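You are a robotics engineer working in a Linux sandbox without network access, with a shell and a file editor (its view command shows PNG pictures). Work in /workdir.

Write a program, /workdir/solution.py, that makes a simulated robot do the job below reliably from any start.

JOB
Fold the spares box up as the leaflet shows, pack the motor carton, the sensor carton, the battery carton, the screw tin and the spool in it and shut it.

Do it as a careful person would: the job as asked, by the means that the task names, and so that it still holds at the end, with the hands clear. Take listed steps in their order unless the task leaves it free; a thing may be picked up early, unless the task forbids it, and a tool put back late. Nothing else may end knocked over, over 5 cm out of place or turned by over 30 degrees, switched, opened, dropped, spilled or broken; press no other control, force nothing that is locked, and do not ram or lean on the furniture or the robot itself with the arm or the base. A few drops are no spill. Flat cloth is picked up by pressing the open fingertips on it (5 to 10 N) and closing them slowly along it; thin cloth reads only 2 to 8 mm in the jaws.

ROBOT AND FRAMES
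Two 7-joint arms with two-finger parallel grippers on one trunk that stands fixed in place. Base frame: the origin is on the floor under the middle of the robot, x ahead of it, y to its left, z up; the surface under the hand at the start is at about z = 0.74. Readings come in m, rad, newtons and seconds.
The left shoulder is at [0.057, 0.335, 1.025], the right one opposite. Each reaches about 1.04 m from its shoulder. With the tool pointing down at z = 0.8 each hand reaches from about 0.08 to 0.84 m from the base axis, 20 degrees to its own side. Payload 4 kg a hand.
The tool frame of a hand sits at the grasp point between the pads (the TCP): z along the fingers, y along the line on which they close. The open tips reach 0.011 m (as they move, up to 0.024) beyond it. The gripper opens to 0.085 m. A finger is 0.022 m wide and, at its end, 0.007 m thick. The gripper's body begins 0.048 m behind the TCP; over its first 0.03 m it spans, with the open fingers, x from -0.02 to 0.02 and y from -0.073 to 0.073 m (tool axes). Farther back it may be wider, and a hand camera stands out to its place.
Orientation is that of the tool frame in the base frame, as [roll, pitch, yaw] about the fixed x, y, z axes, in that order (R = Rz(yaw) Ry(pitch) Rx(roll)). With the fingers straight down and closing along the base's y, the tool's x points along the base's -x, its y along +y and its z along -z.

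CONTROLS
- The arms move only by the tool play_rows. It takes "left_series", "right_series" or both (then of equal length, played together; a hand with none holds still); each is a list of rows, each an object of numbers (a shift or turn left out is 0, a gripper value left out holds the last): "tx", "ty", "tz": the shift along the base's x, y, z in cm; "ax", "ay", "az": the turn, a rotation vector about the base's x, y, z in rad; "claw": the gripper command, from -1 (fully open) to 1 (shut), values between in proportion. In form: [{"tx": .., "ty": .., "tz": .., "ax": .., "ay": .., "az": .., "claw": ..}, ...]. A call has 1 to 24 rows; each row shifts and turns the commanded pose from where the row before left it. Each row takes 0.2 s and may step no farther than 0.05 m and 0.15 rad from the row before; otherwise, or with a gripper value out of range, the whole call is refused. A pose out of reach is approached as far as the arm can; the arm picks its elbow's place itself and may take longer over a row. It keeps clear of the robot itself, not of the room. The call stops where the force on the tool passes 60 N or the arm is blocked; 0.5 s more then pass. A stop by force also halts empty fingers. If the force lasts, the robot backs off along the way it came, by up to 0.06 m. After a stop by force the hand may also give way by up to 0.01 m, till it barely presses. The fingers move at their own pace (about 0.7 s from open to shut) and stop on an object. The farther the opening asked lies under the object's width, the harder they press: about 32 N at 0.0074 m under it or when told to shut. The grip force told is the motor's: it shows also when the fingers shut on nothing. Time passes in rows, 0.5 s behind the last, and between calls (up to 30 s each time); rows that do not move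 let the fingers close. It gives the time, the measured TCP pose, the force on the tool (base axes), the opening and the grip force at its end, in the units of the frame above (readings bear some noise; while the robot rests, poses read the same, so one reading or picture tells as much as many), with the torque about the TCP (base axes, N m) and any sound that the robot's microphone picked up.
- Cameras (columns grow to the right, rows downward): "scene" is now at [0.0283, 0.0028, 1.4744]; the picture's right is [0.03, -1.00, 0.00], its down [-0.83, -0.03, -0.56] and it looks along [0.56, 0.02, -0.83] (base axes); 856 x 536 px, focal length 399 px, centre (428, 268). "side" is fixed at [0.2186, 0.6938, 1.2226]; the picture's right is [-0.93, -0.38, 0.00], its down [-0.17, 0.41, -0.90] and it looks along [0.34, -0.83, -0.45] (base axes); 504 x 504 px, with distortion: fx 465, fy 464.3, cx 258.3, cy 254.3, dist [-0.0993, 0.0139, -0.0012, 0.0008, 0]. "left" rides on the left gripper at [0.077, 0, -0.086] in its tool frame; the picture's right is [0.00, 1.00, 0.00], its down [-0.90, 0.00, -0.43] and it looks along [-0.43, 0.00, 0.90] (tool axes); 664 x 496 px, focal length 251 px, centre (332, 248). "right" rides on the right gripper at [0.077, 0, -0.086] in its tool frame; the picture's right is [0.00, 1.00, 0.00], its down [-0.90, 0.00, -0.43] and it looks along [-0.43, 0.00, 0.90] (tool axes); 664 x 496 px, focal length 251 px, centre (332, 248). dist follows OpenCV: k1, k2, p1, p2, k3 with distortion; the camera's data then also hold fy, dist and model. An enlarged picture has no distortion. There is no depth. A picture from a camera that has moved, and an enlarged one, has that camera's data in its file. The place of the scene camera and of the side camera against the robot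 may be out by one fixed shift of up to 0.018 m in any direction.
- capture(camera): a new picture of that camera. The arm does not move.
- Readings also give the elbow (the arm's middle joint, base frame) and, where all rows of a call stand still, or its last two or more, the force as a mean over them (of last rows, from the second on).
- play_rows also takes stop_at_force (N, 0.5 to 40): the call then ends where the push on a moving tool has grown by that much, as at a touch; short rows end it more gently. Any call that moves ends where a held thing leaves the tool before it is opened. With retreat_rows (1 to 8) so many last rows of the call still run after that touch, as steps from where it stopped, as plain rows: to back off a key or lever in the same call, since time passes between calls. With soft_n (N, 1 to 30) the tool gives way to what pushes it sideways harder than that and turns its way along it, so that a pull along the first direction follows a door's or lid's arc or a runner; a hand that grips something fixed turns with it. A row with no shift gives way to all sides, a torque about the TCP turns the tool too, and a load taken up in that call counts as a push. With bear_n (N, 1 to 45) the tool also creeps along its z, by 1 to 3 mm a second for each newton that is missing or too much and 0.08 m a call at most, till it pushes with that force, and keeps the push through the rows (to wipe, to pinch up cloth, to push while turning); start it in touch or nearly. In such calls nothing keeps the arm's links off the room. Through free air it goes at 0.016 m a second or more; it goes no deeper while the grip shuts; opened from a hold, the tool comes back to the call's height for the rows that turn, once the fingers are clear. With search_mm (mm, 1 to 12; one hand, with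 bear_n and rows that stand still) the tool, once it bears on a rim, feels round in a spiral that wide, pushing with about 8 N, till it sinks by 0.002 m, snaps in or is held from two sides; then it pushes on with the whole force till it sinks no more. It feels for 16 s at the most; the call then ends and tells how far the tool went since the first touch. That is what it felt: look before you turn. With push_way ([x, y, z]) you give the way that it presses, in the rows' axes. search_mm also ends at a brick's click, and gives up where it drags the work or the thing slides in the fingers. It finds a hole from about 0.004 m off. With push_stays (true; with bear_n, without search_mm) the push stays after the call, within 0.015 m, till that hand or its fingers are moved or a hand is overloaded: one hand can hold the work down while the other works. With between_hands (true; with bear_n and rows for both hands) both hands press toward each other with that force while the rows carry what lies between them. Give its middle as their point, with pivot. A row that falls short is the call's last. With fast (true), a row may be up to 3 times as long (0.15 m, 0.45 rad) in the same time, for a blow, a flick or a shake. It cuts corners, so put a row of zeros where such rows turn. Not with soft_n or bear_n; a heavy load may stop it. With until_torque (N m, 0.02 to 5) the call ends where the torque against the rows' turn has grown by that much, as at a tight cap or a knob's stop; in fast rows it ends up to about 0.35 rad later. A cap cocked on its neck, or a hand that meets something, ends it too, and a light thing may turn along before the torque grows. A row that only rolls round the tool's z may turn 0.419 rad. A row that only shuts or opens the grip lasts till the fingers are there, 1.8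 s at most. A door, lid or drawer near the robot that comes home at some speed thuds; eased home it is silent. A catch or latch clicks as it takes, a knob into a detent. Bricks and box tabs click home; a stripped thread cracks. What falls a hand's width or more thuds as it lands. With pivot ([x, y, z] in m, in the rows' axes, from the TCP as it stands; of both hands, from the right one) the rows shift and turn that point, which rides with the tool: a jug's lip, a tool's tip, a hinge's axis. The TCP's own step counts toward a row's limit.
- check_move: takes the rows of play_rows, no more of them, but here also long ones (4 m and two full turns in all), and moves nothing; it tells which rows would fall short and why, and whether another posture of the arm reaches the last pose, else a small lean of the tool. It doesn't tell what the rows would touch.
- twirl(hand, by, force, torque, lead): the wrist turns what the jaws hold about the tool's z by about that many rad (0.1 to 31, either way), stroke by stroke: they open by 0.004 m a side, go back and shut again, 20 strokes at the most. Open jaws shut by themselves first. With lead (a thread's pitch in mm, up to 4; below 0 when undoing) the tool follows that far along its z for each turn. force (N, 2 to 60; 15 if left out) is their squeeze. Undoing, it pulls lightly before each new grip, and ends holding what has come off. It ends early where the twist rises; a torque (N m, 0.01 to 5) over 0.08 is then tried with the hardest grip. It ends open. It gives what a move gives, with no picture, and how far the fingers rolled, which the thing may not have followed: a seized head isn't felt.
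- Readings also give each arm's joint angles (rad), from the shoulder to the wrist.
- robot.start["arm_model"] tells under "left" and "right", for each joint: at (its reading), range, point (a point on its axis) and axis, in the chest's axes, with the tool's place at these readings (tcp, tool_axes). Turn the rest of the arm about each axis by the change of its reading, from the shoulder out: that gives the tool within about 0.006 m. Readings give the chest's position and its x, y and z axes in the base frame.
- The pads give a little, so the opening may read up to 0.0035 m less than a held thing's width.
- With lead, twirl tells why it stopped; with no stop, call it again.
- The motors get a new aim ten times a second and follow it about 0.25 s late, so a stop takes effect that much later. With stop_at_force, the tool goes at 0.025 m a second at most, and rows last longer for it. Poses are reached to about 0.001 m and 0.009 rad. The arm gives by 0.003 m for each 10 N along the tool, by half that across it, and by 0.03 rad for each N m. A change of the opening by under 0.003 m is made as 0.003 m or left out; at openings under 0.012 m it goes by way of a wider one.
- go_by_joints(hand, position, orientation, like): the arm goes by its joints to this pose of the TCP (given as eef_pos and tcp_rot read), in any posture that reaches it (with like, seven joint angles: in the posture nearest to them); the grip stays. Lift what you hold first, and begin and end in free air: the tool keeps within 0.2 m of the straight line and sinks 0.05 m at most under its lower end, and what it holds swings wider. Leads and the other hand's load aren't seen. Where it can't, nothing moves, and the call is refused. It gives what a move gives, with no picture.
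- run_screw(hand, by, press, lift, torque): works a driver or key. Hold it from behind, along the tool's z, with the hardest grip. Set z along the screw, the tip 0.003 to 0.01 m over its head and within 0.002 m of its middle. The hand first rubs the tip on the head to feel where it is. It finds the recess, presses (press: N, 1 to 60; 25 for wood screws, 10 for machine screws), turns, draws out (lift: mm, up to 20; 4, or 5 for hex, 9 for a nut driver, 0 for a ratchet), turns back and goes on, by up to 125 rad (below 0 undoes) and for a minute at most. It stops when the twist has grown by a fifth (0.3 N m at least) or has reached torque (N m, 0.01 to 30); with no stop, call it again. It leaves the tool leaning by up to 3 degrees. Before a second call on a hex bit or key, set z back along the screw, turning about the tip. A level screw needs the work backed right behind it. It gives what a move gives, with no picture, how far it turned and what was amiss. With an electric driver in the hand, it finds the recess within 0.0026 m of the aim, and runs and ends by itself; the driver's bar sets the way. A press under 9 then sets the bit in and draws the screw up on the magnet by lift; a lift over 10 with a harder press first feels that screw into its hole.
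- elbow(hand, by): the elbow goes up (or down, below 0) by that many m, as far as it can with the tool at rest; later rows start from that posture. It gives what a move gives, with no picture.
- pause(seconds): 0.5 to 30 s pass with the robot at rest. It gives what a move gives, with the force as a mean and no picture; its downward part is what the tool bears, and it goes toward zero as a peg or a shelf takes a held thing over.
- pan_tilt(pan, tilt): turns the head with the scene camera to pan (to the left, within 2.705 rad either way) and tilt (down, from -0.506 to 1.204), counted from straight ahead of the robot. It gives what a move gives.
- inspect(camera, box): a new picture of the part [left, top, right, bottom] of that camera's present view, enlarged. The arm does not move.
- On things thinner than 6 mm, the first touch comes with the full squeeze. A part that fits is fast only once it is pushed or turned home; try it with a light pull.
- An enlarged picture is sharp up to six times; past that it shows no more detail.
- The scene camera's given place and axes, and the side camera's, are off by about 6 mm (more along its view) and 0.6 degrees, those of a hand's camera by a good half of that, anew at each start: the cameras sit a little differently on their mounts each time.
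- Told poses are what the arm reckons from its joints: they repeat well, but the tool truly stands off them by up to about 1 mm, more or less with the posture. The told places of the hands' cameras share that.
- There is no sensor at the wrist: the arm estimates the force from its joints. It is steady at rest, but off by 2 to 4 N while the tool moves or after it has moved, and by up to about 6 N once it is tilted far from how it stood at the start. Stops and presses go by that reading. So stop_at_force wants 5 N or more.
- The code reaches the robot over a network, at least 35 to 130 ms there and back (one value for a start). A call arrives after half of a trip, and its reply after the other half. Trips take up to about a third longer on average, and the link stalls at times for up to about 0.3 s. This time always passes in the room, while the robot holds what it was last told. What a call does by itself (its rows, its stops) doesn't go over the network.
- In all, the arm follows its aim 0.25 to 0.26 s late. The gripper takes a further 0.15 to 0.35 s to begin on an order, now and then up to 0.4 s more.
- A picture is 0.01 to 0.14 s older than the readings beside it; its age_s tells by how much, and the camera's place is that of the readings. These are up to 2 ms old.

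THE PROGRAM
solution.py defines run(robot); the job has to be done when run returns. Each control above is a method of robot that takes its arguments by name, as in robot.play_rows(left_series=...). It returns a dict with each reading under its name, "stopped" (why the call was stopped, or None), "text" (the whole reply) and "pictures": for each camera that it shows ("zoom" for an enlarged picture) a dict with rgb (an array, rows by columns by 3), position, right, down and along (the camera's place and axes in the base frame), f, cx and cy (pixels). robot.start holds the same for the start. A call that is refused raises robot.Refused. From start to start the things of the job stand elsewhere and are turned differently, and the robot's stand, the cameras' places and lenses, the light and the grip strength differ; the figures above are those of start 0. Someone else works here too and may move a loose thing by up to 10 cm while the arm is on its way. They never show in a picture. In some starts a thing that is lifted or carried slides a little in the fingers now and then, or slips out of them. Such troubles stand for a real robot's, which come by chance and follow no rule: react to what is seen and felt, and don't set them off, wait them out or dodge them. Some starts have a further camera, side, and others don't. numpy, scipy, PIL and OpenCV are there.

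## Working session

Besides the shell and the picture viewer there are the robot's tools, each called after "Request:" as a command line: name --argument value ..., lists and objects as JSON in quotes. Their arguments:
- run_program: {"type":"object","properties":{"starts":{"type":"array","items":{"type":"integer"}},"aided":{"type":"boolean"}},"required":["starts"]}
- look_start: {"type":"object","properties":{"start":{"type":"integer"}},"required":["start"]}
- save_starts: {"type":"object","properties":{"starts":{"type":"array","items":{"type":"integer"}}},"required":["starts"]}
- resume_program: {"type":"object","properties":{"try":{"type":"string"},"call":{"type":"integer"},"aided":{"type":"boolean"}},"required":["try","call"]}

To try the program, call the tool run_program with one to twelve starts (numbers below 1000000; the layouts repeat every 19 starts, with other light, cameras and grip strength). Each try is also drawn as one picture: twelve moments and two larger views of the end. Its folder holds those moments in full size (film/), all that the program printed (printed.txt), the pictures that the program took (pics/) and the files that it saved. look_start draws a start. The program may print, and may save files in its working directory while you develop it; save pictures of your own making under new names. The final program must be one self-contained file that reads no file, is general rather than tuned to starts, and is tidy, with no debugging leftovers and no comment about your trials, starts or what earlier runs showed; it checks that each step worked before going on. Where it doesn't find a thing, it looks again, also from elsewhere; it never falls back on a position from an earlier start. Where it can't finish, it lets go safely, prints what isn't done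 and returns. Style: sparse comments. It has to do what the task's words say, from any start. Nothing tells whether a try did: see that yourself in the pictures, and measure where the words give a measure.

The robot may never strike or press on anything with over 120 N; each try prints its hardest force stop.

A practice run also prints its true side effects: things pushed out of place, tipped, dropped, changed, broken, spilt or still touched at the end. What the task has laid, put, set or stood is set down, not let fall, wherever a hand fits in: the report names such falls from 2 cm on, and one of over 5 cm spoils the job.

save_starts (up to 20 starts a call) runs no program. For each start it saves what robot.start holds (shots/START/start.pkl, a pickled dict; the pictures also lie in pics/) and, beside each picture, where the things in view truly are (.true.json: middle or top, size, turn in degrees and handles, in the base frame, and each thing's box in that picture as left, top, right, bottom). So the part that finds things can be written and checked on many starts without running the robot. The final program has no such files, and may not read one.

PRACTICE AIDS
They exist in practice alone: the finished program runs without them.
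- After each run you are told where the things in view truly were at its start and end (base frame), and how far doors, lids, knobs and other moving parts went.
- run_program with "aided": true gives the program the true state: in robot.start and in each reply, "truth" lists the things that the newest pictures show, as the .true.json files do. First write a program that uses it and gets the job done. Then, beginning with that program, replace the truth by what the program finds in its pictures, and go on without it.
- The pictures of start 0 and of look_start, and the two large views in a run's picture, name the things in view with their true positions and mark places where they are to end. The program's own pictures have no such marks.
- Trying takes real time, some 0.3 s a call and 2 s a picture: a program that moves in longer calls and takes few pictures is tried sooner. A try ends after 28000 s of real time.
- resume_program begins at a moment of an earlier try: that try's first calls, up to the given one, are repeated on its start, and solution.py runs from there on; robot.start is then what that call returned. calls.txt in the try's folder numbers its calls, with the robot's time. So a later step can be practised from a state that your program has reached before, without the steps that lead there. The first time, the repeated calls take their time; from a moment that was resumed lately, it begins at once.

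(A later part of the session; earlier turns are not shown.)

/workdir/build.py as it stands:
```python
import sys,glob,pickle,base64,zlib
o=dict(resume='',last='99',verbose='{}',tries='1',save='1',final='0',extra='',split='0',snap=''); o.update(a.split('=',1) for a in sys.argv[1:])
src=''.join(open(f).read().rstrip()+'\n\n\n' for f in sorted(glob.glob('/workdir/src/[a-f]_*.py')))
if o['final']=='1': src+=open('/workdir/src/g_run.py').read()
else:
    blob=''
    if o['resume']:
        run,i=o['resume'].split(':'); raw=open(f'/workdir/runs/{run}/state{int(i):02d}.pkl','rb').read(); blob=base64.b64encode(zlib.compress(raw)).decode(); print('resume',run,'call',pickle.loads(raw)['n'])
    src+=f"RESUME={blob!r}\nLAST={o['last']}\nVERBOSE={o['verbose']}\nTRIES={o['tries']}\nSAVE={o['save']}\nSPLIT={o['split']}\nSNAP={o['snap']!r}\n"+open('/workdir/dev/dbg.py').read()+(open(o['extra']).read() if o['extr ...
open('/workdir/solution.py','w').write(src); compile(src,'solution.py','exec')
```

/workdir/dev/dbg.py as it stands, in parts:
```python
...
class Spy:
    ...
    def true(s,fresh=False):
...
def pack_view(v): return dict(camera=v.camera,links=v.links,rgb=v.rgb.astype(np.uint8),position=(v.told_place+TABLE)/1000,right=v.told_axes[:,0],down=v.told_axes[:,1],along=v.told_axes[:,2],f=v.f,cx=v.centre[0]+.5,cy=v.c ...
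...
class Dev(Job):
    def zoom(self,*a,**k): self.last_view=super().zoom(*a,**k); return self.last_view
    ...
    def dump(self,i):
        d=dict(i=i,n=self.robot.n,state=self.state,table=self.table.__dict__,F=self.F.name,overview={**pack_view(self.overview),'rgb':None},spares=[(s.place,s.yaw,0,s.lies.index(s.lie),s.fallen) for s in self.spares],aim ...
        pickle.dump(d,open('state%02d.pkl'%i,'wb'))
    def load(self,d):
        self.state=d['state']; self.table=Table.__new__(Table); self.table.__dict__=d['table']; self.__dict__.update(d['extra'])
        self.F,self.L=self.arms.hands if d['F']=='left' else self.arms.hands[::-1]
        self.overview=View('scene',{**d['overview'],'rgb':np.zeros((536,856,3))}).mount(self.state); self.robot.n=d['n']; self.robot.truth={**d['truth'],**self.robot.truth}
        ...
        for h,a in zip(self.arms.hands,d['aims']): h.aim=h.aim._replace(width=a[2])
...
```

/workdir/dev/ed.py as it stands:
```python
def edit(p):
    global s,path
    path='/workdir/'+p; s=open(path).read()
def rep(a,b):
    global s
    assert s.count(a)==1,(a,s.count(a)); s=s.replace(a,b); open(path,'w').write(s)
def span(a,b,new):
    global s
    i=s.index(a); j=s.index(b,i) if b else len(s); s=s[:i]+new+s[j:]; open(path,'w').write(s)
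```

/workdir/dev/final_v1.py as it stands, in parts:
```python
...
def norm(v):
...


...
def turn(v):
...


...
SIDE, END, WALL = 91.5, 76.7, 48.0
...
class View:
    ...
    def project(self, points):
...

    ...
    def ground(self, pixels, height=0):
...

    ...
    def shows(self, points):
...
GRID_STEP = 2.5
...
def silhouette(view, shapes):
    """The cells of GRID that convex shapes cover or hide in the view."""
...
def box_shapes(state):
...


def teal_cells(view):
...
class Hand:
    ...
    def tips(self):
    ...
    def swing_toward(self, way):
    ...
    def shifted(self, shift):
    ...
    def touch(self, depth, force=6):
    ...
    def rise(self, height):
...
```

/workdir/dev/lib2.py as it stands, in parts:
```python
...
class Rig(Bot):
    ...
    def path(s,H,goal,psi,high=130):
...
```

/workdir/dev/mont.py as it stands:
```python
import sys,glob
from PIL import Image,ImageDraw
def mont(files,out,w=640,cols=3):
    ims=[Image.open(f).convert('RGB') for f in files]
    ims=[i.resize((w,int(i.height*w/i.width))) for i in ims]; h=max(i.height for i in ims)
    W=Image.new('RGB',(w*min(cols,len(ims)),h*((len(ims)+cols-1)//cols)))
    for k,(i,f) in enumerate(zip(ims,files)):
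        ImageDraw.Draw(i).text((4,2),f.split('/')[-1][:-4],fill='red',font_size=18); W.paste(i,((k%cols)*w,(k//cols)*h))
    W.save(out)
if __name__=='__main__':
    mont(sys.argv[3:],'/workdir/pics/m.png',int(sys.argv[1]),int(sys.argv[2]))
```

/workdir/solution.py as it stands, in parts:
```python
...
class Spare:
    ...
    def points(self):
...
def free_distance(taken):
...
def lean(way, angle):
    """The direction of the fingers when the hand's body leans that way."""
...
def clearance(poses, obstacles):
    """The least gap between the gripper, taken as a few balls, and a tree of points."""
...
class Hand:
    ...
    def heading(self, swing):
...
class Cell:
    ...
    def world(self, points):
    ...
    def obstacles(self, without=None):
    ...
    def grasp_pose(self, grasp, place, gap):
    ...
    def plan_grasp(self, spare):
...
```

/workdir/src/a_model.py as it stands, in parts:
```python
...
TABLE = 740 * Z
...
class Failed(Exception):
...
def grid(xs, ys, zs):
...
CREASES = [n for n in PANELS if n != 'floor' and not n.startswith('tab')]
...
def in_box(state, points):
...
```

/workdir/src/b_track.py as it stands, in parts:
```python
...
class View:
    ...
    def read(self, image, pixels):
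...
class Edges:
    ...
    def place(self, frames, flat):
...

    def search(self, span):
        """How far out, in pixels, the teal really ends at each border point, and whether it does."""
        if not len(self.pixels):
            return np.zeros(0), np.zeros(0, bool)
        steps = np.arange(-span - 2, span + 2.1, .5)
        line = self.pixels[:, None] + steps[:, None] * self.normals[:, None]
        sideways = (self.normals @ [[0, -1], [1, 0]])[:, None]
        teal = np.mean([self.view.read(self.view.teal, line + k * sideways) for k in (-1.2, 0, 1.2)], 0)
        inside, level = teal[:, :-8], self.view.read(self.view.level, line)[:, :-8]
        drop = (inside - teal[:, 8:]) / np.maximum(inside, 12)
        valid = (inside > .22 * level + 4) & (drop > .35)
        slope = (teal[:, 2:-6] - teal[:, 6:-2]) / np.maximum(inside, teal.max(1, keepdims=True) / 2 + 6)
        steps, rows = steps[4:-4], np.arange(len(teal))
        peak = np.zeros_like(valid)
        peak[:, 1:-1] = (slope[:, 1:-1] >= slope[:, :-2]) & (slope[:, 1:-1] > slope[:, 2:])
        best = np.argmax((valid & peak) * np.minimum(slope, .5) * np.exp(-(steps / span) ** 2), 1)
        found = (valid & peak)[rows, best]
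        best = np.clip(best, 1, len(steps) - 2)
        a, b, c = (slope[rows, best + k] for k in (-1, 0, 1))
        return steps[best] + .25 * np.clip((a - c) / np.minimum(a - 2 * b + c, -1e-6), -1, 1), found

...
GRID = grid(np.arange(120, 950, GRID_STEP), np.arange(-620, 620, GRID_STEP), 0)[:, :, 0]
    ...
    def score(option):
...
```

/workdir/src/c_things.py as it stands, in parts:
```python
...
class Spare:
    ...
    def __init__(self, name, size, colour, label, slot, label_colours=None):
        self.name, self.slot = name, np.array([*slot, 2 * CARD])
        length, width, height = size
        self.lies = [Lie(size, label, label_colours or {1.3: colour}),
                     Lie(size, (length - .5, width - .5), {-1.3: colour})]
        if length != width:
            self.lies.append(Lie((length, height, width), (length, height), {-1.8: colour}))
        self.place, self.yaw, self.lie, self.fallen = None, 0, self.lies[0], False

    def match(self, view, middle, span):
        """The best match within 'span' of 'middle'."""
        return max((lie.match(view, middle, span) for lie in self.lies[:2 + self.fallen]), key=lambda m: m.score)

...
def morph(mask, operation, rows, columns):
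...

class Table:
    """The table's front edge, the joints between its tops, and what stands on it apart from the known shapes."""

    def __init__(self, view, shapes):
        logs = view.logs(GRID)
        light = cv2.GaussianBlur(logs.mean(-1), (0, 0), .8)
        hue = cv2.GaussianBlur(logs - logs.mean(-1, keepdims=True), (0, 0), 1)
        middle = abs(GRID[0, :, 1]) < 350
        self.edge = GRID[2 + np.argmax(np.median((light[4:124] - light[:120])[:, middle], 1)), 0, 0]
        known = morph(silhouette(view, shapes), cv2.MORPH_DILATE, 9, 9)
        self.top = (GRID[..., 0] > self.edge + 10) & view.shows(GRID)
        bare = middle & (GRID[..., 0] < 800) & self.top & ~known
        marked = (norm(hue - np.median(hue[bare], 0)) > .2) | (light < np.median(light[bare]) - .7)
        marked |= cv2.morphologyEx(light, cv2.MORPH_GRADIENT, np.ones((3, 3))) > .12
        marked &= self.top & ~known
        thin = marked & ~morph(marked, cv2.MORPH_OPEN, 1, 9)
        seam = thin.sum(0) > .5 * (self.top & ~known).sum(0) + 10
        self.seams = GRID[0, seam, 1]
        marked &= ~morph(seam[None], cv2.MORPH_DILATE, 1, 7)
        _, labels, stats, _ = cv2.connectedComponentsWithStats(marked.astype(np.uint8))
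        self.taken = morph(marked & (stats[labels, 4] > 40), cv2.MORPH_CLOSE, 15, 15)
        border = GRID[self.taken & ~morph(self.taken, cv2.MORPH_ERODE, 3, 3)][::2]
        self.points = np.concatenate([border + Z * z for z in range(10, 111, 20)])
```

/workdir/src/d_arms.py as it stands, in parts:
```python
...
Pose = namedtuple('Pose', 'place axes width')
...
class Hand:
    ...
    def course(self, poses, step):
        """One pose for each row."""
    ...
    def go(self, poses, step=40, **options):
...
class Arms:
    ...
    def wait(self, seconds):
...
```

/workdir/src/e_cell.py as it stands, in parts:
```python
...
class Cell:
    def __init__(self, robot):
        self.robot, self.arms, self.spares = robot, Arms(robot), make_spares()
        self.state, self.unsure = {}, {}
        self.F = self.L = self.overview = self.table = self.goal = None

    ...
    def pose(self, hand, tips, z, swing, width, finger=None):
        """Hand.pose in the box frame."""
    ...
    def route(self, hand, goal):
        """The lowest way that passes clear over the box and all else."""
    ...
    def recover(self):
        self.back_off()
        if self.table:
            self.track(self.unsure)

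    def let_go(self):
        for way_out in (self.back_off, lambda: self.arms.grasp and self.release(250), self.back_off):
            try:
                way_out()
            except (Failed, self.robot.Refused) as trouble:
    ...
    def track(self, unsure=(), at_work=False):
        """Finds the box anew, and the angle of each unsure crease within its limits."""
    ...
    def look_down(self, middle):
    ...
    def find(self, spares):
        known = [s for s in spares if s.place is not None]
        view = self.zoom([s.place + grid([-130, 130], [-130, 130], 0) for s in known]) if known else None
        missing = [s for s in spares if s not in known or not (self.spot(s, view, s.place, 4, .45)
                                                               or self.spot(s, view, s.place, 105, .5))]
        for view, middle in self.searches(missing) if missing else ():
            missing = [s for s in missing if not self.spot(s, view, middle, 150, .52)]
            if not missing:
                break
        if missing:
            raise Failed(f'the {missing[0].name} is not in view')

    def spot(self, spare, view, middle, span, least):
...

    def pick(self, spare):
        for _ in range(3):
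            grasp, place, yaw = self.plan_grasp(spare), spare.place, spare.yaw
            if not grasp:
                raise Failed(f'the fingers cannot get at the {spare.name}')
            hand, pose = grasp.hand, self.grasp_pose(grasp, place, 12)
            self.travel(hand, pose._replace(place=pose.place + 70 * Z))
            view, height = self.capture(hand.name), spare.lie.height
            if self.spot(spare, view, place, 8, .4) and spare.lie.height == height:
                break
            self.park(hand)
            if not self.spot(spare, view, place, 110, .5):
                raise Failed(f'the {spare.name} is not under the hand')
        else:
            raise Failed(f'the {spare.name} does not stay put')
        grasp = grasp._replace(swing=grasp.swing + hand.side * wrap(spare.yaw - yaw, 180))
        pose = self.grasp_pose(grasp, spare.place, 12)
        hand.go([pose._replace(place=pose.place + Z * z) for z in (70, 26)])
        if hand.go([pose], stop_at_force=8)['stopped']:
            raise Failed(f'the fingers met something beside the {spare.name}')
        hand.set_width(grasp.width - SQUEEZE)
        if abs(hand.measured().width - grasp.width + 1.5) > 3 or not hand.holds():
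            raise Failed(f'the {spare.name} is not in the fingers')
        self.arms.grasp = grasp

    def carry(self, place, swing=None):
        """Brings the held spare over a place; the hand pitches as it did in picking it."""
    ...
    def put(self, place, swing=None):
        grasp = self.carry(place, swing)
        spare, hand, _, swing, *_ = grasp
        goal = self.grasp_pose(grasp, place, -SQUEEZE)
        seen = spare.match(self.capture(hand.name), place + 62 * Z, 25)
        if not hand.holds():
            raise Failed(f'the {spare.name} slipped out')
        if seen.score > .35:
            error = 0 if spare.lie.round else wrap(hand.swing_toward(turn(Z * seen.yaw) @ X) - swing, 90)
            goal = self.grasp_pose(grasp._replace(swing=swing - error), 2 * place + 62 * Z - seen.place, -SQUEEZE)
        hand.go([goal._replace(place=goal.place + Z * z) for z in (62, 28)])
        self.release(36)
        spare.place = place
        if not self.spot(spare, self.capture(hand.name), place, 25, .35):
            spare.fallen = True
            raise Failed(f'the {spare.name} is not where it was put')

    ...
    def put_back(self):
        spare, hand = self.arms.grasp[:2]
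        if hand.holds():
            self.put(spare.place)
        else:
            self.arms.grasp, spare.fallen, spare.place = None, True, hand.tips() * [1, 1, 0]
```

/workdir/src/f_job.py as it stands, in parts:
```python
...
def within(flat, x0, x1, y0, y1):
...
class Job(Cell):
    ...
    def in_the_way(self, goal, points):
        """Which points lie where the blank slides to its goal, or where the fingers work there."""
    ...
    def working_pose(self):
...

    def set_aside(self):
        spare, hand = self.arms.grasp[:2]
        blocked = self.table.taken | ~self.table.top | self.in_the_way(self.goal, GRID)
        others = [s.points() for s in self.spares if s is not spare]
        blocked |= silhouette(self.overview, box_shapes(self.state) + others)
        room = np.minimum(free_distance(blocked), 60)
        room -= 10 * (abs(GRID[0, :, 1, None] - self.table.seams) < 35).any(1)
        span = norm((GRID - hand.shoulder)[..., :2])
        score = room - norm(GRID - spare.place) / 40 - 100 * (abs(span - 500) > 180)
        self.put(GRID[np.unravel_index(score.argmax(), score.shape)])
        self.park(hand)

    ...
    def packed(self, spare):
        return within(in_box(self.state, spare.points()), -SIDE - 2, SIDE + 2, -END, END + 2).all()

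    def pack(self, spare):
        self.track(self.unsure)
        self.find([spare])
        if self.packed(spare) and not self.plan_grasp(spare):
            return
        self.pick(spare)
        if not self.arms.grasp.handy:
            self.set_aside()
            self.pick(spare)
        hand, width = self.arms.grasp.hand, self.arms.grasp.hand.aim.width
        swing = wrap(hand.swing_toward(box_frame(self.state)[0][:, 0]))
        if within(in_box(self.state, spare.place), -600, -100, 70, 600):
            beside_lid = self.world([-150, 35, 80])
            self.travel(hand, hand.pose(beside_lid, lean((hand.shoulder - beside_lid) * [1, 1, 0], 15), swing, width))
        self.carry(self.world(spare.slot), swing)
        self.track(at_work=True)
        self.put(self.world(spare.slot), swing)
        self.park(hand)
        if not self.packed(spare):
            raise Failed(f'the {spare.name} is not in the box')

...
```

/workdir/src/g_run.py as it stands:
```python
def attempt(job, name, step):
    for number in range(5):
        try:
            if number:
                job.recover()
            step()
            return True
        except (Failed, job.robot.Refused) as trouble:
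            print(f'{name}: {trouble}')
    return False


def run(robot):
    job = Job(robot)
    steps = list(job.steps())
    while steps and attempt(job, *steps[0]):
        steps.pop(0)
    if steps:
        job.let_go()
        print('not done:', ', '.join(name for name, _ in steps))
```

View /workdir/pics/m.png

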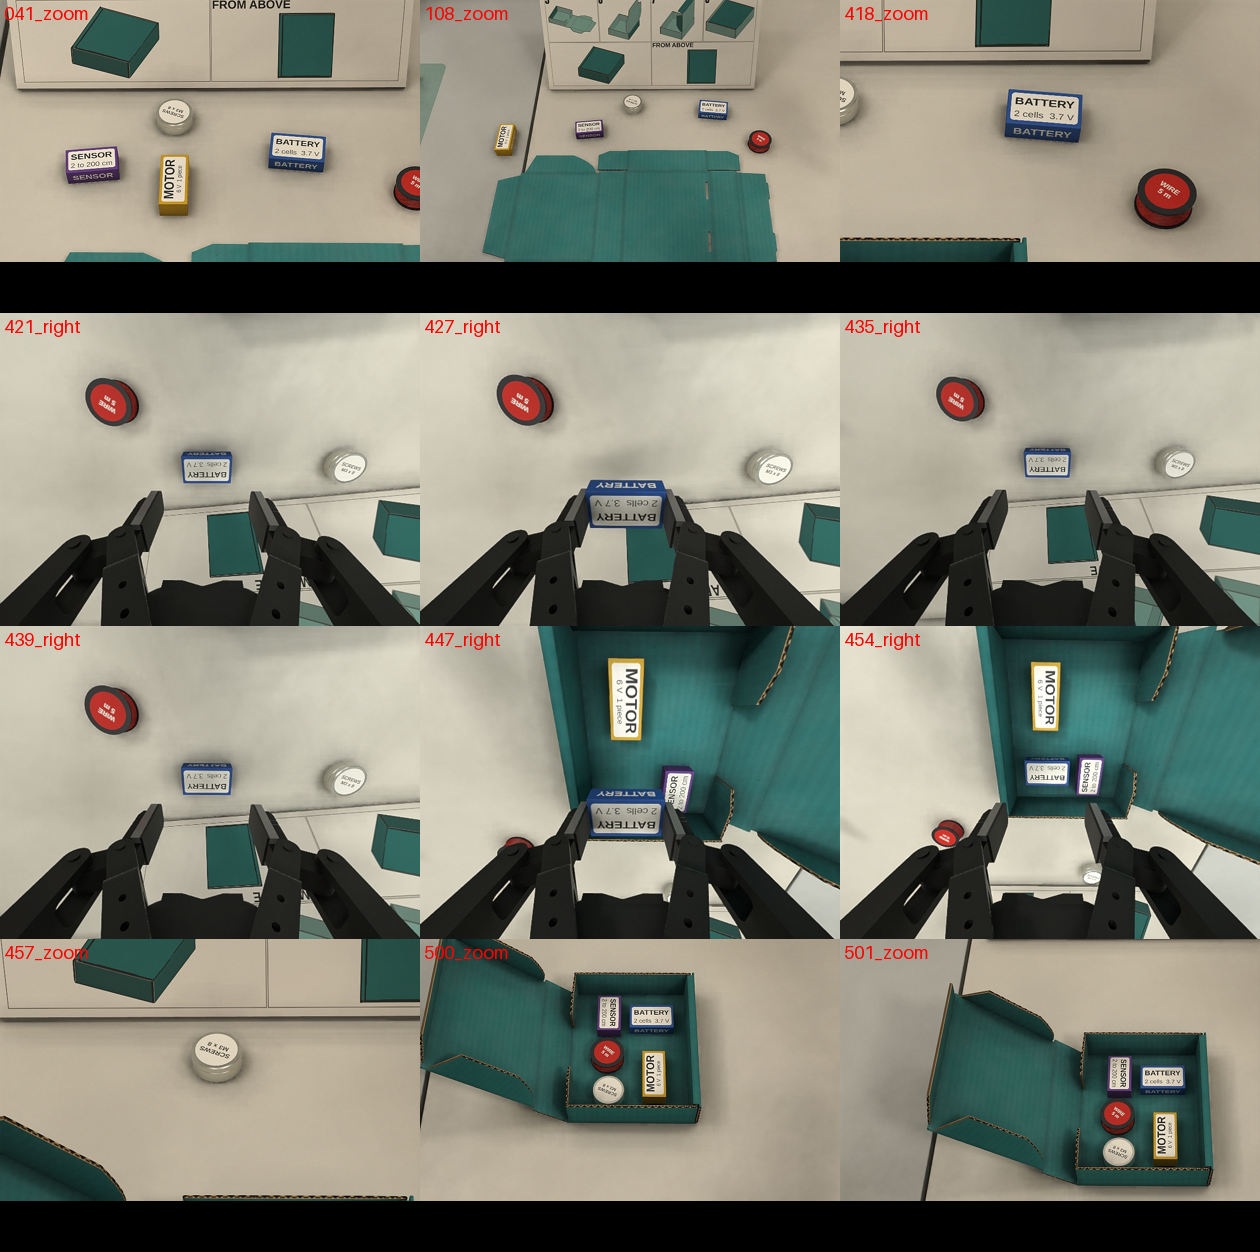

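```bash
cd /workdir; python3 - <<'E'
exec(open('dev/ed.py').read())
edit('src/b_track.py') if 'def search' in open('src/b_track.py').read() else edit('src/a_model.py')
rep("""        slope = (teal[:, 2:-6] - teal[:, 6:-2]) / np.maximum(inside, teal.max(1, keepdims=True) / 2 + 6)
""","""        slope = (teal[:, 2:-6] - teal[:, 6:-2]) / np.maximum(inside, teal.max(1, keepdims=True, initial=0) / 2 + 6)
""")
edit('src/f_job.py')
rep("""    def set_aside(self):
        spare, hand = self.arms.grasp[:2]
""","""    def set_aside(self):
        \"\"\"Lays the held spare on a free spot, lengthwise, so that it is easy to take again.\"\"\"
        spare, hand, _, _, width, handy = self.arms.grasp
""")
rep("room = np.minimum(free_distance(blocked), 60)","room = np.minimum(free_distance(blocked), 60 if handy else 80)")
rep("self.put(GRID[np.unravel_index(score.argmax(), score.shape)])","self.put(GRID[np.unravel_index(score.argmax(), score.shape)], 0 if width == spare.lie.width else 90)")
E
python3 build.py; cp solution.py dev/soldev.py; ls runs/*/state01.pkl | wc -l; ls shots | head -30 | tr '\n' ' '
cat > dev/x_aside.py <<'E'
import sys,glob,pickle
sys.path.insert(0,'/workdir/dev')
from soldev import *
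class R:
    start=pickle.load(open(sorted(glob.glob('/workdir/shots/*/start.pkl'))[0],'rb')); Refused=Exception; truth={}; n=0
class J2(Dev):
    def park(s,*a,**k): pass
    def put(s,place,swing=None):
        g=s.arms.grasp; sp=g.spare; out=[]
        for sw in (None,swing):
            pitch=np.degrees(np.arcsin(-g.z@g.hand.heading(g.swing))); w=g.swing if sw is None else sw+180*(pitch<-8)
            g2=g._replace(swing=w,z=lean(g.hand.heading(w),pitch)); p=s.grasp_pose(g2,place,6); ps=[p._replace(place=p.place+Z*z) for z in (0,35,85)]
            out.append('%.0f%s'%(clearance(ps,s.obstacles(sp)),'' if all(map(g.hand.reaches,ps)) else ' UNREACH'))
        sp.place=place; sp.yaw=0; s.log.append('%s%s p%.0f->%s %s'%(sp.name[:3],'' if g.handy else '(nh)',pitch,place[:2].astype(int),'/'.join(out)))
seen=set()
for f in sorted(glob.glob('/workdir/runs/*/state01.pkl'))[::-1]:
    st=int(f.split('start')[1].split('/')[0])
    if st%19 in seen: continue
    d=pickle.load(open(f,'rb')); J=J2(R()); J.log=[]
    try: J.load(d); J.table.seams
    except Exception as e: continue
    seen.add(st%19); J.goal=J.working_pose()
    for sp in J.spares:
        if J.in_the_way(J.goal,sp.points()).any():
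            J.arms.grasp=J.plan_grasp(sp); J.set_aside(); J.arms.grasp=None
    J.state={**J.goal,**{n:89 for n in CREASES},'back':45,'lid':0,'flap':58,'wing+':97,'wing-':97}
    for sp in J.spares:
        g=J.plan_grasp(sp)
        if not g: J.log.append('NONE '+sp.name); continue
        if not g.handy:
            J.arms.grasp=g; J.set_aside(); J.arms.grasp=None; J.log.append('then '+str(J.plan_grasp(sp).handy))
        sp.place=J.world(sp.slot); sp.yaw=0
    print(st,' | '.join(J.log))
E
python3 dev/x_aside.py
```

```text
28
0 1 10 11 12 13 14 15 16 17 18 2 3 4 5 6 7 8 9 35 bat p0->[635 -35] 41/42
34 bat p0->[650  -2] 63/43 | scr p0->[ 605 -235] 45/45
32 sen p0->[667 107] 30/30 | mot(nh) p5->[ 605 -265] 65/42 | then True
31 sen p0->[575 257] 88/74
29 
28 bat p0->[630 227] 58/55
33 mot p0->[632 140] 22/33 | sen p0->[655 297] 20/31 | bat p0->[ 592 -117] 32/27
30 bat p0->[685  67] 34/53
27 
24 bat p0->[ 655 -130] -20/28
23 bat p0->[657 280] 29/29
20 mot(nh) p20->[647 277] 33/26
7 mot p0->[702 277] 51/50
3 
2 
0 spo p0->[ 672 -165] 26/26
6 
```

```bash
cd /workdir; grep -h -A2 "left the\|slipped" runs/05[0-7]_start*/printed.txt | grep -i "left the\|slipped" | cut -c1-200; grep -l "left the\|slipped" runs/05[0-7]_start*/printed.txt; grep -H FAILED runs/05[3-7]_start*/printed.txt | cut -c1-150
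```

```text
  !! 200 ['stopped in row 3 (left hand): the held thing left the tool; the commanded pose is now the measured one']
  !! 184 ['stopped in row 3 (left hand): the held thing left the tool; the commanded pose is now the measured one']
  !! 361 ['stopped in row 11 (right hand): the held thing left the tool; the commanded pose is now the measured one']
FAILED 361 pack the screw tin stopped in row 11 (right hand): the held thing left the tool; the commanded pose is now the measured one
  !! 57 ['heard: thud', 'stopped in row 13 (left hand): the held thing left the tool; the commanded pose is now the measured one']
  !! 376 ['stopped in row 9 (left hand): the held thing left the tool; the commanded pose is now the measured one']
FAILED 376 pack the motor carton : stopped in row 9 (left hand): the held thing left the tool; the commanded pose is now the measured one
END 21 call 505 x=433 y=20 ya=1 in=86 to=93 wi-=100 fr=89 fl=87 li=93 be+=89 ba=87 si+=90 wi+=101 be-=89 fe+=90 fe-=90 si-=90 376 pack the motor carton: stopped in row 9 (left hand): the held thing le
  !! 417 ['stopped in row 4 (right hand): the held thing left the tool; the commanded pose is now the measured one']
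  !! 302 ['stopped in row 5 (left hand): the held thing left the tool; the commanded pose is now the measured one']
FAILED 302 pack the motor carton : stopped in row 5 (left hand): the held thing left the tool; the commanded pose is now the measured one
END 21 call 430 x=538 y=112 ya=180 wi+=100 fl=87 li=92 be+=89 in=88 to=91 fe+=90 fr=89 si+=90 ba=87 be-=89 fe-=90 si-=90 wi-=98 302 pack the motor carton: stopped in row 5 (left hand): the held thing 
  !! 229 ['stopped in row 3 (right hand): the held thing left the tool; the commanded pose is now the measured one']
  !! 397 ['stopped in row 5 (left hand): the held thing left the tool; the commanded pose is now the measured one']
FAILED 397 pack the sensor carton : stopped in row 5 (left hand): the held thing left the tool; the commanded pose is now the measured one
  !! 428 ['stopped in row 4 (left hand): the held thing left the tool; the commanded pose is now the measured one']
FAILED 428 pack the battery carton : stopped in row 4 (left hand): the held thing left the tool; the commanded pose is now the measured one
  !! 516 ['stopped in row 4 (left hand): the held thing left the tool; the commanded pose is now the measured one']
END 21 call 529 x=500 y=0 ya=1 ba=87 in=89 be+=89 li=92 to=91 fl=88 wi+=98 si+=89 fr=89 si-=89 fe-=90 wi-=97 be-=89 fe+=90 152 fold the near front ear: the front ear+ rests at -1 degrees 397 pack the 
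  !! 213 ['stopped in row 4 (left hand): the held thing left the tool; the commanded pose is now the measured one']
  !! 489 ['stopped in row 4 (right hand): the held thing left the tool; the commanded pose is now the measured one']
  !! 174 ['stopped in row 3 (left hand): the held thing left the tool; the commanded pose is now the measured one']
  !! 234 ['stopped in row 3 (right hand): the held thing left the tool; the commanded pose is now the measured one']
  !! 204 ['stopped in row 3 (left hand): the held thing left the tool; the commanded pose is now the measured one']
  !! 205 ['stopped in row 1 (left hand): the held thing left the tool; the commanded pose is now the measured one']
  !! 222 ['stopped in row 2 (left hand): the held thing left the tool; the commanded pose is now the measured one']
  !! 205 ['stopped in row 3 (left hand): the held thing left the tool; the commanded pose is now the measured one']
  !! 204 ['stopped in row 3 (left hand): the held thing left the tool; the commanded pose is now the measured one']
  !! 205 ['stopped in row 2 (left hand): the held thing left the tool; the commanded pose is now the measured one']
  !! 476 ['stopped in row 3 (right hand): the held thing left the tool; the commanded pose is now the measured one']
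  !! 493 ['stopped in row 4 (right hand): the held thing left the tool; the commanded pose is now the measured one']
runs/053_start0/printed.txt
runs/053_start2/printed.txt
runs/054_start11/printed.txt
runs/055_start14/printed.txt
runs/055_start2/printed.txt
runs/055_start3/printed.txt
runs/055_start7/printed.txt
runs/056_start23/printed.txt
runs/056_start24/printed.txt
runs/056_start27/printed.txt
runs/056_start33/printed.txt
runs/057_start28/printed.txt
runs/057_start29/printed.txt
runs/057_start31/printed.txt
runs/057_start32/printed.txt
runs/057_start35/printed.txt
runs/053_start1/printed.txt:FAILED 69 make room the box is not where it was
runs/053_start2/printed.txt:FAILED 361 pack the screw tin stopped in row 11 (right hand): the held thing left the tool; the commanded pose is now the 
runs/053_start3/printed.txt:FAILED 371 pack the spool the spool is out of reach
runs/054_start5/printed.txt:FAILED left hand out of reach, approached as far as the arm can: row 1 (row 1: joint 4 at its end (1 is at the shoulder); 
runs/055_start1/printed.txt:FAILED 201 fold the near back ear : the back ear+ rests at 1 degrees
runs/055_start1/printed.txt:FAILED 221 fold the near back ear : the back ear+ rests at 1 degrees
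runs/055_start1/printed.txt:FAILED 241 fold the near back ear : the back ear+ rests at 1 degrees
runs/055_start11/printed.txt:FAILED 46 make room : the sensor carton is not in the fingers
runs/055_start11/printed.txt:FAILED 209 fold the near back ear : the back ear+ rests at 1 degrees
runs/055_start11/printed.txt:FAILED 229 fold the near back ear : the back ear+ rests at 1 degrees
runs/055_start11/printed.txt:FAILED 249 fold the near back ear : the back ear+ rests at 1 degrees
runs/055_start14/printed.txt:FAILED 376 pack the motor carton : stopped in row 9 (left hand): the held thing left the tool; the commanded pose is now 
runs/055_start3/printed.txt:FAILED 302 pack the motor carton : stopped in row 5 (left hand): the held thing left the tool; the commanded pose is now t
runs/055_start7/printed.txt:FAILED 152 fold the near front ear : the front ear+ rests at -1 degrees
runs/055_start7/printed.txt:FAILED 397 pack the sensor carton : stopped in row 5 (left hand): the held thing left the tool; the commanded pose is now 
runs/055_start7/printed.txt:FAILED 428 pack the battery carton : stopped in row 4 (left hand): the held thing left the tool; the commanded pose is now
runs/055_start7/printed.txt:FAILED 459 pack the screw tin : the screw tin is not in the fingers
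runs/056_start20/printed.txt:FAILED 313 raise the back wall : left hand out of reach, approached as far as the arm can: row 1 (row 1: the arm can't ta
runs/056_start23/printed.txt:FAILED 46 make room : the battery carton is not in the fingers
runs/056_start30/printed.txt:FAILED 46 make room : the battery carton is not in the fingers
runs/057_start29/printed.txt:FAILED 423 pack the screw tin : the screw tin is not in the fingers
```

```bash
cd /workdir; cat > dev/x_slip.py <<'E'
SEED=int('@SEED@'); rng=np.random.default_rng(SEED); LEFT={}
_travel=Dev.travel
def travel(self,hand,goal):
    g=self.arms.grasp
    if g and LEFT.setdefault(g.spare.name,2) and within(in_box(self.state,goal.place),-90,90,-70,70) and not self.packed(g.spare):
        LEFT[g.spare.name]-=1
        c=hand.course(self.route(hand,goal),48); o=rng.uniform(-25,25)
        fine=[Pose(a.place+(b.place-a.place)*t,b.axes,b.width) for a,b in zip(c,c[1:]) for t in np.arange(0,1,.05)]
        k=next(i for i,p in enumerate(fine) if within(in_box(self.state,p.place),-91-o,91+o,-77-o,77+o) or i==len(fine)-1)
        self.arms.grasp=None
        hand.go(c[:k//20+1]+[fine[k]],49); hand.go([fine[k]._replace(width=g.width+16)]); self.arms.grasp=g; self.arms.wait(2)
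        z=self.zoom(self.world(grid([-170,150],[-130,130],0))); t=self.robot.truth[g.spare.name]; self.n_slip=self.robot.n
        print('SLIP',g.spare.name[:6],'at',in_box(self.state,fine[k].place).round(),'->',in_box(self.state,np.array(t['centre'])*1000-TABLE).round(),g.spare.name in self.robot.fresh)
        raise Failed('test')
    _travel(self,hand,goal)
Dev.travel=travel
def attempt(J,name,step):
    bad=0
    for k in range(9):
        try:
            if k:
                J.recover(); z=J.zoom(J.world(grid([-170,150],[-130,130],0))); cv2.imwrite('d%04d.png'%J.robot.n,z.rgb[...,::-1])
            step(); return True
        except (Failed,J.robot.Refused) as e:
            if str(e)!='test':
                print('FAILED',J.robot.n,name,':',str(e)[:100]); bad+=1
                if bad>=BAD: break
    J.recover(); return True
BAD=2
E
sed 's/@SEED@/1/' dev/x_slip.py > dev/x.py; python3 build.py resume=057_start31:14 last=18 extra=dev/x.py
```

```text
resume 057_start31 call 317
```

Request:
resume_program --try "057_start31" --call 317 --aided true

```text
start 31: the program ran to its end; ended at 1206 s after 336 calls; force stops 0; side effects: kit sensor was dropped, not set down; kit screws was dropped, not set down; kit wire was dropped, not set down; sensor carton was let fall 6 cm into its place; screw tin was let fall 6 cm into its place; spool was let fall 5 cm into its place; picture: runs/061_start31/film.png
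truly, at the start (base frame, m): spares box middle [0.431, -0.111, 0.741], turned -169.0 degrees; motor carton middle [0.636, 0.09, 0.75], turned 80.0 degrees; spares box inside top [0.431, -0.112, 0.743], turned -169.0 degrees; sensor carton middle [0.502, 0.135, 0.749], turned -91.0 degrees; battery carton middle [0.673, -0.168, 0.748], turned -94.0 degrees; screw tin middle [0.626, -0.261, 0.748], turned -158.0 degrees; spool middle [0.636, -0.082, 0.749], turned 170.0 degrees; spares box lid middle [0.467, -0.304, 0.741], turned to 0.0 degrees (shut 90.0, open 0.0); spares box back wall middle [0.449, -0.21, 0.741], turned to -0.0 degrees (shut 90.0, open 0.0); spares box left lid wing middle [0.571, -0.287, 0.741], turned to 0.0 degrees (shut 90.0, open 0.0); spares box right lid wing middle [0.364, -0.326, 0.741], turned to 0.0 degrees (shut 90.0, open 0.0); spares box lid flap middle [0.484, -0.393, 0.741], turned to 0.0 degrees (shut 90.0, open 0.0); contact cleaner bottle middle [0.525, -0.458, 0.79], turned -90.0 degrees; spares box left back ear middle [0.563, -0.188, 0.741], turned to 0.0 degrees (shut 90.0, open 0.0); glue remover bottle middle [0.465, -0.458, 0.777], turned -90.0 degrees; spares box left front ear middle [0.525, 0.011, 0.741], turned to -0.0 degrees (shut 90.0, open 0.0)
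truly, at the end (base frame, m): spares box middle [0.43, 0.053, 0.741], turned 180.0 degrees; motor carton middle [0.404, 0.079, 0.753], turned 179.0 degrees; spares box inside top [0.43, 0.051, 0.743], turned 180.0 degrees; sensor carton middle [0.448, 0.097, 0.758], turned 140.0 degrees; battery carton middle [0.482, 0.078, 0.772], turned 157.0 degrees; screw tin middle [0.506, 0.001, 0.762], turned 90.0 degrees; spool middle [0.431, 0.042, 0.752], turned 103.0 degrees; alcohol bottle middle [0.403, -0.458, 0.786], turned -90.0 degrees; glue remover bottle middle [0.465, -0.458, 0.777], turned -90.0 degrees; flux bottle middle [0.342, -0.458, 0.772], turned -90.0 degrees; contact cleaner bottle middle [0.525, -0.458, 0.79], turned -90.0 degrees; lens fluid bottle middle [0.285, -0.458, 0.781], turned -90.0 degrees; main controller module middle [0.525, 0.447, 0.746], turned -90.0 degrees; spares box lid flap middle [0.429, -0.163, 0.888], turned to 58.1 degrees (shut 90.0, open 0.0); motor driver module middle [0.587, 0.46, 0.75], turned -90.0 degrees; cleaning caddy middle [0.37, -0.65, 0.754], turned -90.0 degrees
truly, parts that move: spares box lid turns from 90 (shut) to 0 (open) degrees: 0 at the start, -1.4 to 8.7 on the way, -0 at the end; spares box back wall turns from 90 (shut) to 0 (open) degrees: -0 at the start, -0.1 to 89.2 on the way, 41.8 at the end; spares box left lid wing turns from 90 (shut) to 0 (open) degrees: 0 at the start, 0 to 167.1 on the way, 98 at the end; spares box right lid wing turns from 90 (shut) to 0 (open) degrees: 0 at the start, 0 to 166.8 on the way, 99.7 at the end; spares box lid flap turns from 90 (shut) to 0 (open) degrees: 0 at the start, 0 to 99.6 on the way, 58.1 at the end; spares box left back ear turns from 90 (shut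) to 0 (open) degrees: 0 at the start, -10.7 to 146 on the way, 86.1 at the end; spares box left front ear turns from 90 (shut) to 0 (open) degrees: -0 at the start, -10.7 to 146.8 on the way, 89.6 at the end; spares box right front ear turns from 90 (shut) to 0 (open) degrees: -0 at the start, -21.4 to 148.7 on the way, 89.6 at the end
SLIP motor  at [-91. -35. 104.] -> [-23. -38.  13.] True
[ WARN:0@1022.182] global loadsave.cpp:1063 imwrite_ Unsupported depth image for selected encoder is fallbacked to CV_8U.
 S 335 motor  scene 4 0.02 [524  87   0] lie 1 e [71.7 -0.6] -42
SLIP sensor at [-102.  -99.  104.] -> [ -77. -106.   15.] True
 S 372 sensor scene 4 0.09 [532 150   0] lie 1 e [24.9 -7.9] -88
SLIP sensor at [-73. -17. 104.] -> [-20. -42.  18.] True
 S 406 sensor scene 4 0.04 [496  66   0] lie 0 e [ 47.5 -29. ] -0
SLIP batter at [-112.   19.  103.] -> [-132.   83.    8.] True
 S 425 batter scene 4 0.00 [540  39   0] lie 1 e [-21.1  69.7] -59
SLIP batter at [-81.  -1. 103.] -> [-76.  10.  20.] True
 S 442 batter scene 4 0.24 [514  55   0] lie 1 e [ 9.4 12.7] -90
 S 477 batter left 25 0.13 [449  96   3] lie 2 e [-35.9  59.4] 81
FAILED 477 pack the battery carton : the battery carton is not where it was put
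 S 483 batter scene 4 0.03 [473  76   3] lie 2 e [-12.4  38.7] -89
 S 501 batter right 25 0.27 [474  80   3] lie 0 e [-7.6  2.2] -1
FAILED 501 pack the battery carton : the battery carton is not where it was put
SLIP screw  at [-86.  35. 103.] -> [-77.  34.  22.] True
 S 524 screw  scene 4 0.27 [513  22   0] lie 0 e [6.6 3.4] 0
 S 524 screw  scene 105 0.27 [513  22   0] lie 0 e [6.6 3.4] 0
FAILED 558 pack the screw tin : the screw tin is not in view
 S 563 screw  scene 4 0.26 [513  22   0] lie 0 e [6.6 3.4] 0
 S 563 screw  scene 105 0.26 [513  22   0] lie 0 e [6.6 3.4] 0
FAILED 597 pack the screw tin : the screw tin is not in view
SLIP spool at [-107.   37.  102.] -> [-164.   27.    9.] True
 S 618 spool scene 4 -0.00 [538  18   0] lie 0 e [-54.8  -8.2] 0
SLIP spool at [-85.  29. 103.] -> [-2. 11. 12.] True
 S 634 spool scene 4 0.03 [515  20   0] lie 1 e [ 83.6 -21.7] 0
FAILED 639 pack the spool : the fingers met something beside the spool
FAILED 650 pack the spool : the fingers met something beside the spool
tight 402l7 421l7 559l7 559r7 598l7 598r7 614l7
14:317 15:354 16:406 17:505 18:599
END 19 call 653 x=430 y=53 ya=180 li=-0 ba=42 wi-=98 wi+=100 fl=58 be-=86 fe-=90 fe+=90 in=87 to=92 fr=89 si+=90 si-=90 be+=87
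```

```bash
cd /workdir/runs/061_start31; ls d*.png | tr '\n' ' '; python3 /workdir/dev/mont.py 420 3 d*.png
```

```text
d0333.png d0370.png d0404.png d0423.png d0440.png d0481.png d0522.png d0561.png d0616.png d0632.png d0643.png 
```

View /workdir/pics/m.png

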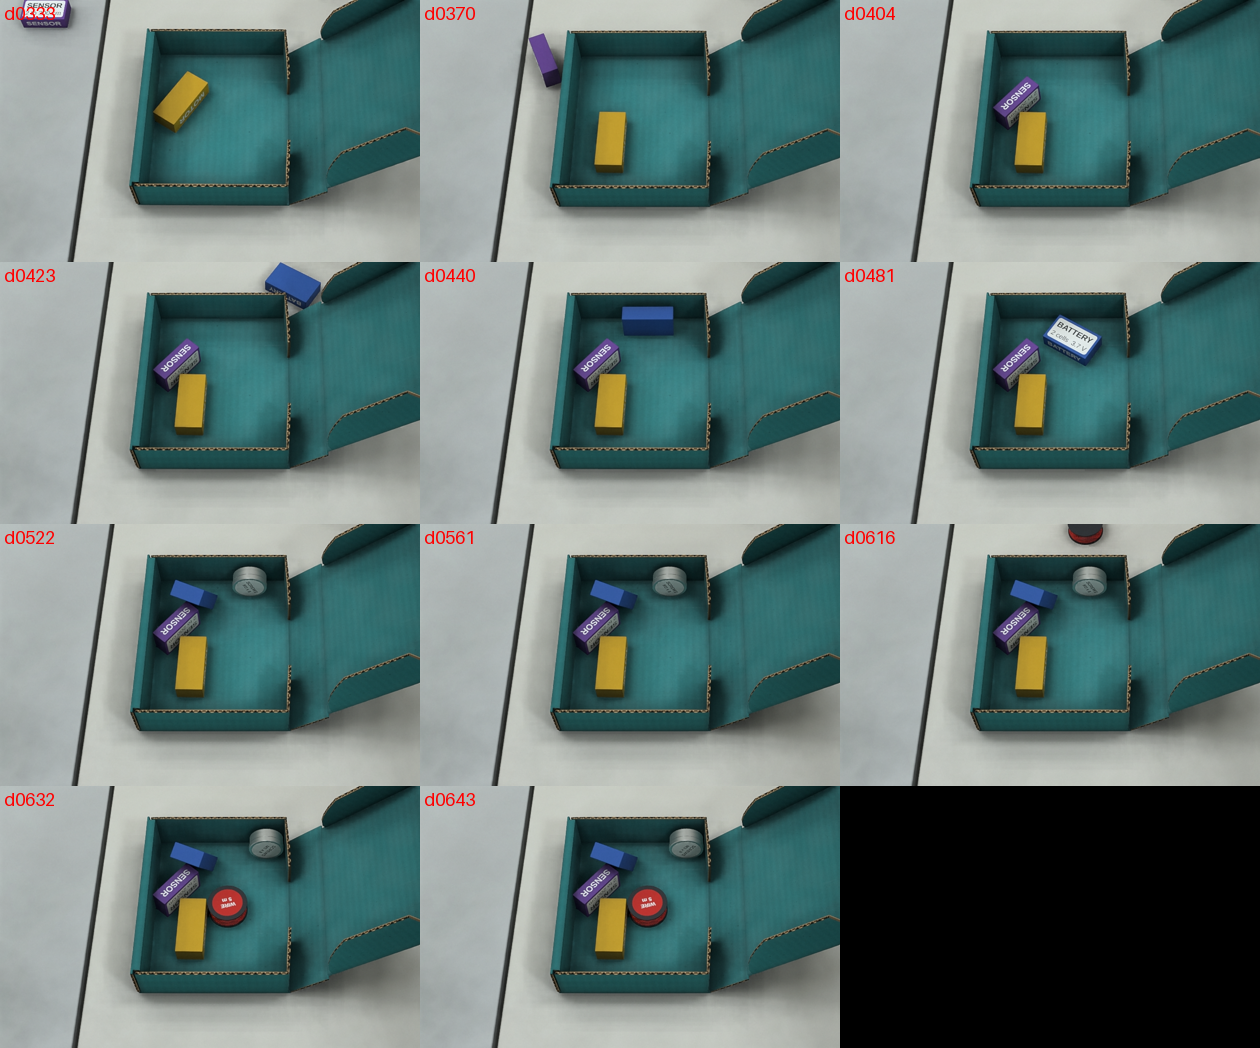

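```bash
cd /workdir; cp -r src dev/src_v1b
python3 - <<'E'
exec(open('dev/ed.py').read())
edit('src/c_things.py')
span("class Table:",None,'''def marks(view, bare):
    """The cells of GRID that do not look like the table, most of which 'bare' shows."""
    logs = view.logs(GRID)
    light = cv2.GaussianBlur(logs.mean(-1), (0, 0), .8)
    hue = cv2.GaussianBlur(logs - logs.mean(-1, keepdims=True), (0, 0), 1)
    marked = (norm(hue - np.median(hue[bare], 0)) > .2) | (light < np.median(light[bare]) - .7)
    return marked | (cv2.morphologyEx(light, cv2.MORPH_GRADIENT, np.ones((3, 3))) > .12)


class Table:
    """The table's front edge, the joints between its tops, and what stands on it apart from the known shapes."""

    def __init__(self, view, shapes):
        light = cv2.GaussianBlur(view.logs(GRID).mean(-1), (0, 0), .8)
        middle = abs(GRID[0, :, 1]) < 350
        self.edge = GRID[2 + np.argmax(np.median((light[4:124] - light[:120])[:, middle], 1)), 0, 0]
        known = morph(silhouette(view, shapes), cv2.MORPH_DILATE, 9, 9)
        self.top = (GRID[..., 0] > self.edge + 10) & view.shows(GRID)
        marked = marks(view, middle & (GRID[..., 0] < 800) & self.top & ~known) & self.top & ~known
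        thin = marked & ~morph(marked, cv2.MORPH_OPEN, 1, 9)
        seam = thin.sum(0) > .5 * (self.top & ~known).sum(0) + 10
        self.seams = GRID[0, seam, 1]
        marked &= ~morph(seam[None], cv2.MORPH_DILATE, 1, 7)
        _, labels, stats, _ = cv2.connectedComponentsWithStats(marked.astype(np.uint8))
        self.taken = morph(marked & (stats[labels, 4] > 40), cv2.MORPH_CLOSE, 15, 15)
        border = GRID[self.taken & ~morph(self.taken, cv2.MORPH_ERODE, 3, 3)][::2]
        self.points = np.concatenate([border + Z * z for z in range(10, 111, 20)])

    def stray(self, view, middle, span, tray, shapes):
        """The middle of the largest patch near 'middle' that is neither card nor table nor a known thing."""
        card = teal_cells(view)
        known = morph(silhouette(view, shapes) | card, cv2.MORPH_DILATE, 2, 2)
        near = (norm(GRID - middle)[..., ] < span) & view.shows(GRID) & ~known
        odd = marks(view, self.top & view.shows(GRID) & ~known & ~self.taken) | silhouette(view, tray)
        odd = morph(morph(odd & near, cv2.MORPH_CLOSE, 3, 3), cv2.MORPH_OPEN, 5, 5)
        _, labels, stats, _ = cv2.connectedComponentsWithStats(odd.astype(np.uint8))
        areas = stats[:, 4]
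        areas[0] = areas[labels[self.taken]] = 0
        if areas.max() * GRID_STEP ** 2 < 300:
            raise Failed('no stray thing is in view')
        return view.ground(view.project(GRID[labels == areas.argmax()].mean(0)), 25) * [1, 1, 0]
''')
edit('src/e_cell.py')
rep("self.F = self.L = self.overview = self.table = self.goal = None","self.F = self.L = self.overview = self.table = self.goal = self.wanted = None")
rep("""        if self.table:
            self.track(self.unsure)

""","""        if self.table:
            self.track(self.unsure)
        spare, self.wanted = self.wanted, None
        if spare and spare.awry:
            self.nudge(spare)

""")
rep("""        if missing:
            raise Failed(f'the {missing[0].name} is not in view')""","""        if missing:
            self.wanted = missing[0]
            raise Failed(f'the {missing[0].name} is not in view')""")
rep("""    def pick(self, spare):
        for _ in range(3):
            grasp, place, yaw = self.plan_grasp(spare), spare.place, spare.yaw
            if not grasp:
""","""    def pick(self, spare):
        self.wanted = spare
        for _ in range(3):
            grasp, place, yaw = self.plan_grasp(spare), spare.place, spare.yaw
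            if not grasp:
                spare.awry = True
""")
rep("""        self.arms.grasp = grasp

""","""        self.arms.grasp, self.wanted = grasp, None

""")
rep("spare.fallen = True","spare.awry = True")
rep("self.arms.grasp, spare.fallen, spare.place = None, True, hand.tips() * [1, 1, 0]","""self.arms.grasp, spare.awry, spare.place = None, True, hand.tips() * [1, 1, 0]

    def nudge(self, spare):
        \"\"\"Draws a spare that leans, stands up or is hemmed in toward free room, with the fingertips on its top.\"\"\"
        others, place = [s.points() for s in self.spares if s is not spare], spare.place * [1, 1, 0]
        for span in (130, 50):
            place = self.table.stray(self.look_down(place), place, span, box_shapes(self.state)[:1], others)
        points = self.obstacles(spare).data
        upright = cKDTree(points[points[:, 2] > 8] * [1, 1, 0])

        def room(way):
            gaps = upright.query(place + np.outer(np.arange(10, 46, 5), way))[0]
            return gaps.mean() * (gaps.min() > 4)

        way = max((turn(Z * angle) @ X for angle in range(0, 360, 15)), key=room)
        hand = min(self.arms.hands, key=lambda h: norm(h.shoulder - place))
        swing = (hand.swing_toward(way) + 15) % 180 - 15
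        self.travel(hand, hand.pose(place + 4 * way + 75 * Z, -Z, swing, 0))
        hand.touch(70)
        hand.go([hand.aim] * 2 + [hand.shifted(35 * way)], 6, bear_n=6, push_way=[0, 0, -1])
        hand.rise(70)
        self.park(hand)
        spare.place = place + 35 * way
        spare.nudges += 1""")
edit('src/c_things.py')
rep("self.place, self.yaw, self.lie, self.fallen = None, 0, self.lies[0], False","self.place, self.yaw, self.lie, self.awry, self.nudges = None, 0, self.lies[0], False, 0")
rep("2 + self.fallen","2 + self.awry")
rep("(norm(GRID - middle)[..., ] < span)","(norm(GRID - middle) < span)")
edit('src/f_job.py')
rep("""        return within(in_box(self.state, spare.points()), -SIDE - 2, SIDE + 2, -END, END + 2).all()""",
"""        \"\"\"Whether the spare lies in the box, and leaves room for the wings and the flap.\"\"\"
        return within(in_box(self.state, spare.points()), 7 - SIDE, SIDE - 7, 12 - END, END).all()""")
rep("if self.packed(spare) and not self.plan_grasp(spare):","if self.packed(spare) and spare.nudges > 2:")
edit('dev/dbg.py')
s=s.replace('s.fallen','s.awry'); open(path,'w').write(s)
edit('dev/x_slip.py')
rep("BAD=2","""BAD=5
_stray=Table.stray
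def stray(self,view,middle,span,tray,shapes):
    J=JOB[0]; t=J.robot.truth[JOB[1].name]
    pickle.dump(dict(view=pack_view(view),state=J.state,middle=middle,span=span,shapes=shapes,truth=t,table=self.__dict__),open('y%04d.pkl'%J.robot.n,'wb'))
    p=_stray(self,view,middle,span,tray,shapes); print('  stray',J.robot.n,span,in_box(J.state,p)[:2].round(),'true',in_box(J.state,np.array(t['centre'])*1000-TABLE).round()); return p
Table.stray=stray
JOB=[]; _nudge=Dev.nudge
def nudge(self,spare):
    JOB[:]=self,spare; T=self.robot.true(); _nudge(self,spare); self.zoom(self.world(grid([-170,150],[-130,130],0))); U=self.robot.true()
    print('  nudged to',in_box(self.state,spare.place)[:2].round(),'true',in_box(self.state,np.array(self.robot.truth[spare.name]['centre'])*1000-TABLE).round(),'box moved %.0f %.0f'%(U['x']-T['x'],U['y']-T['y']))
Dev.nudge=nudge
Dev.spot=Job.spot""")
rep("z.rgb[...,::-1]","z.rgb[...,::-1].astype(np.uint8)")
rep("range(9)","range(12)")
E
sed 's/@SEED@/1/' dev/x_slip.py > dev/x.py; python3 build.py resume=057_start31:14 last=20 extra=dev/x.py
```

```text
resume 057_start31 call 317
```

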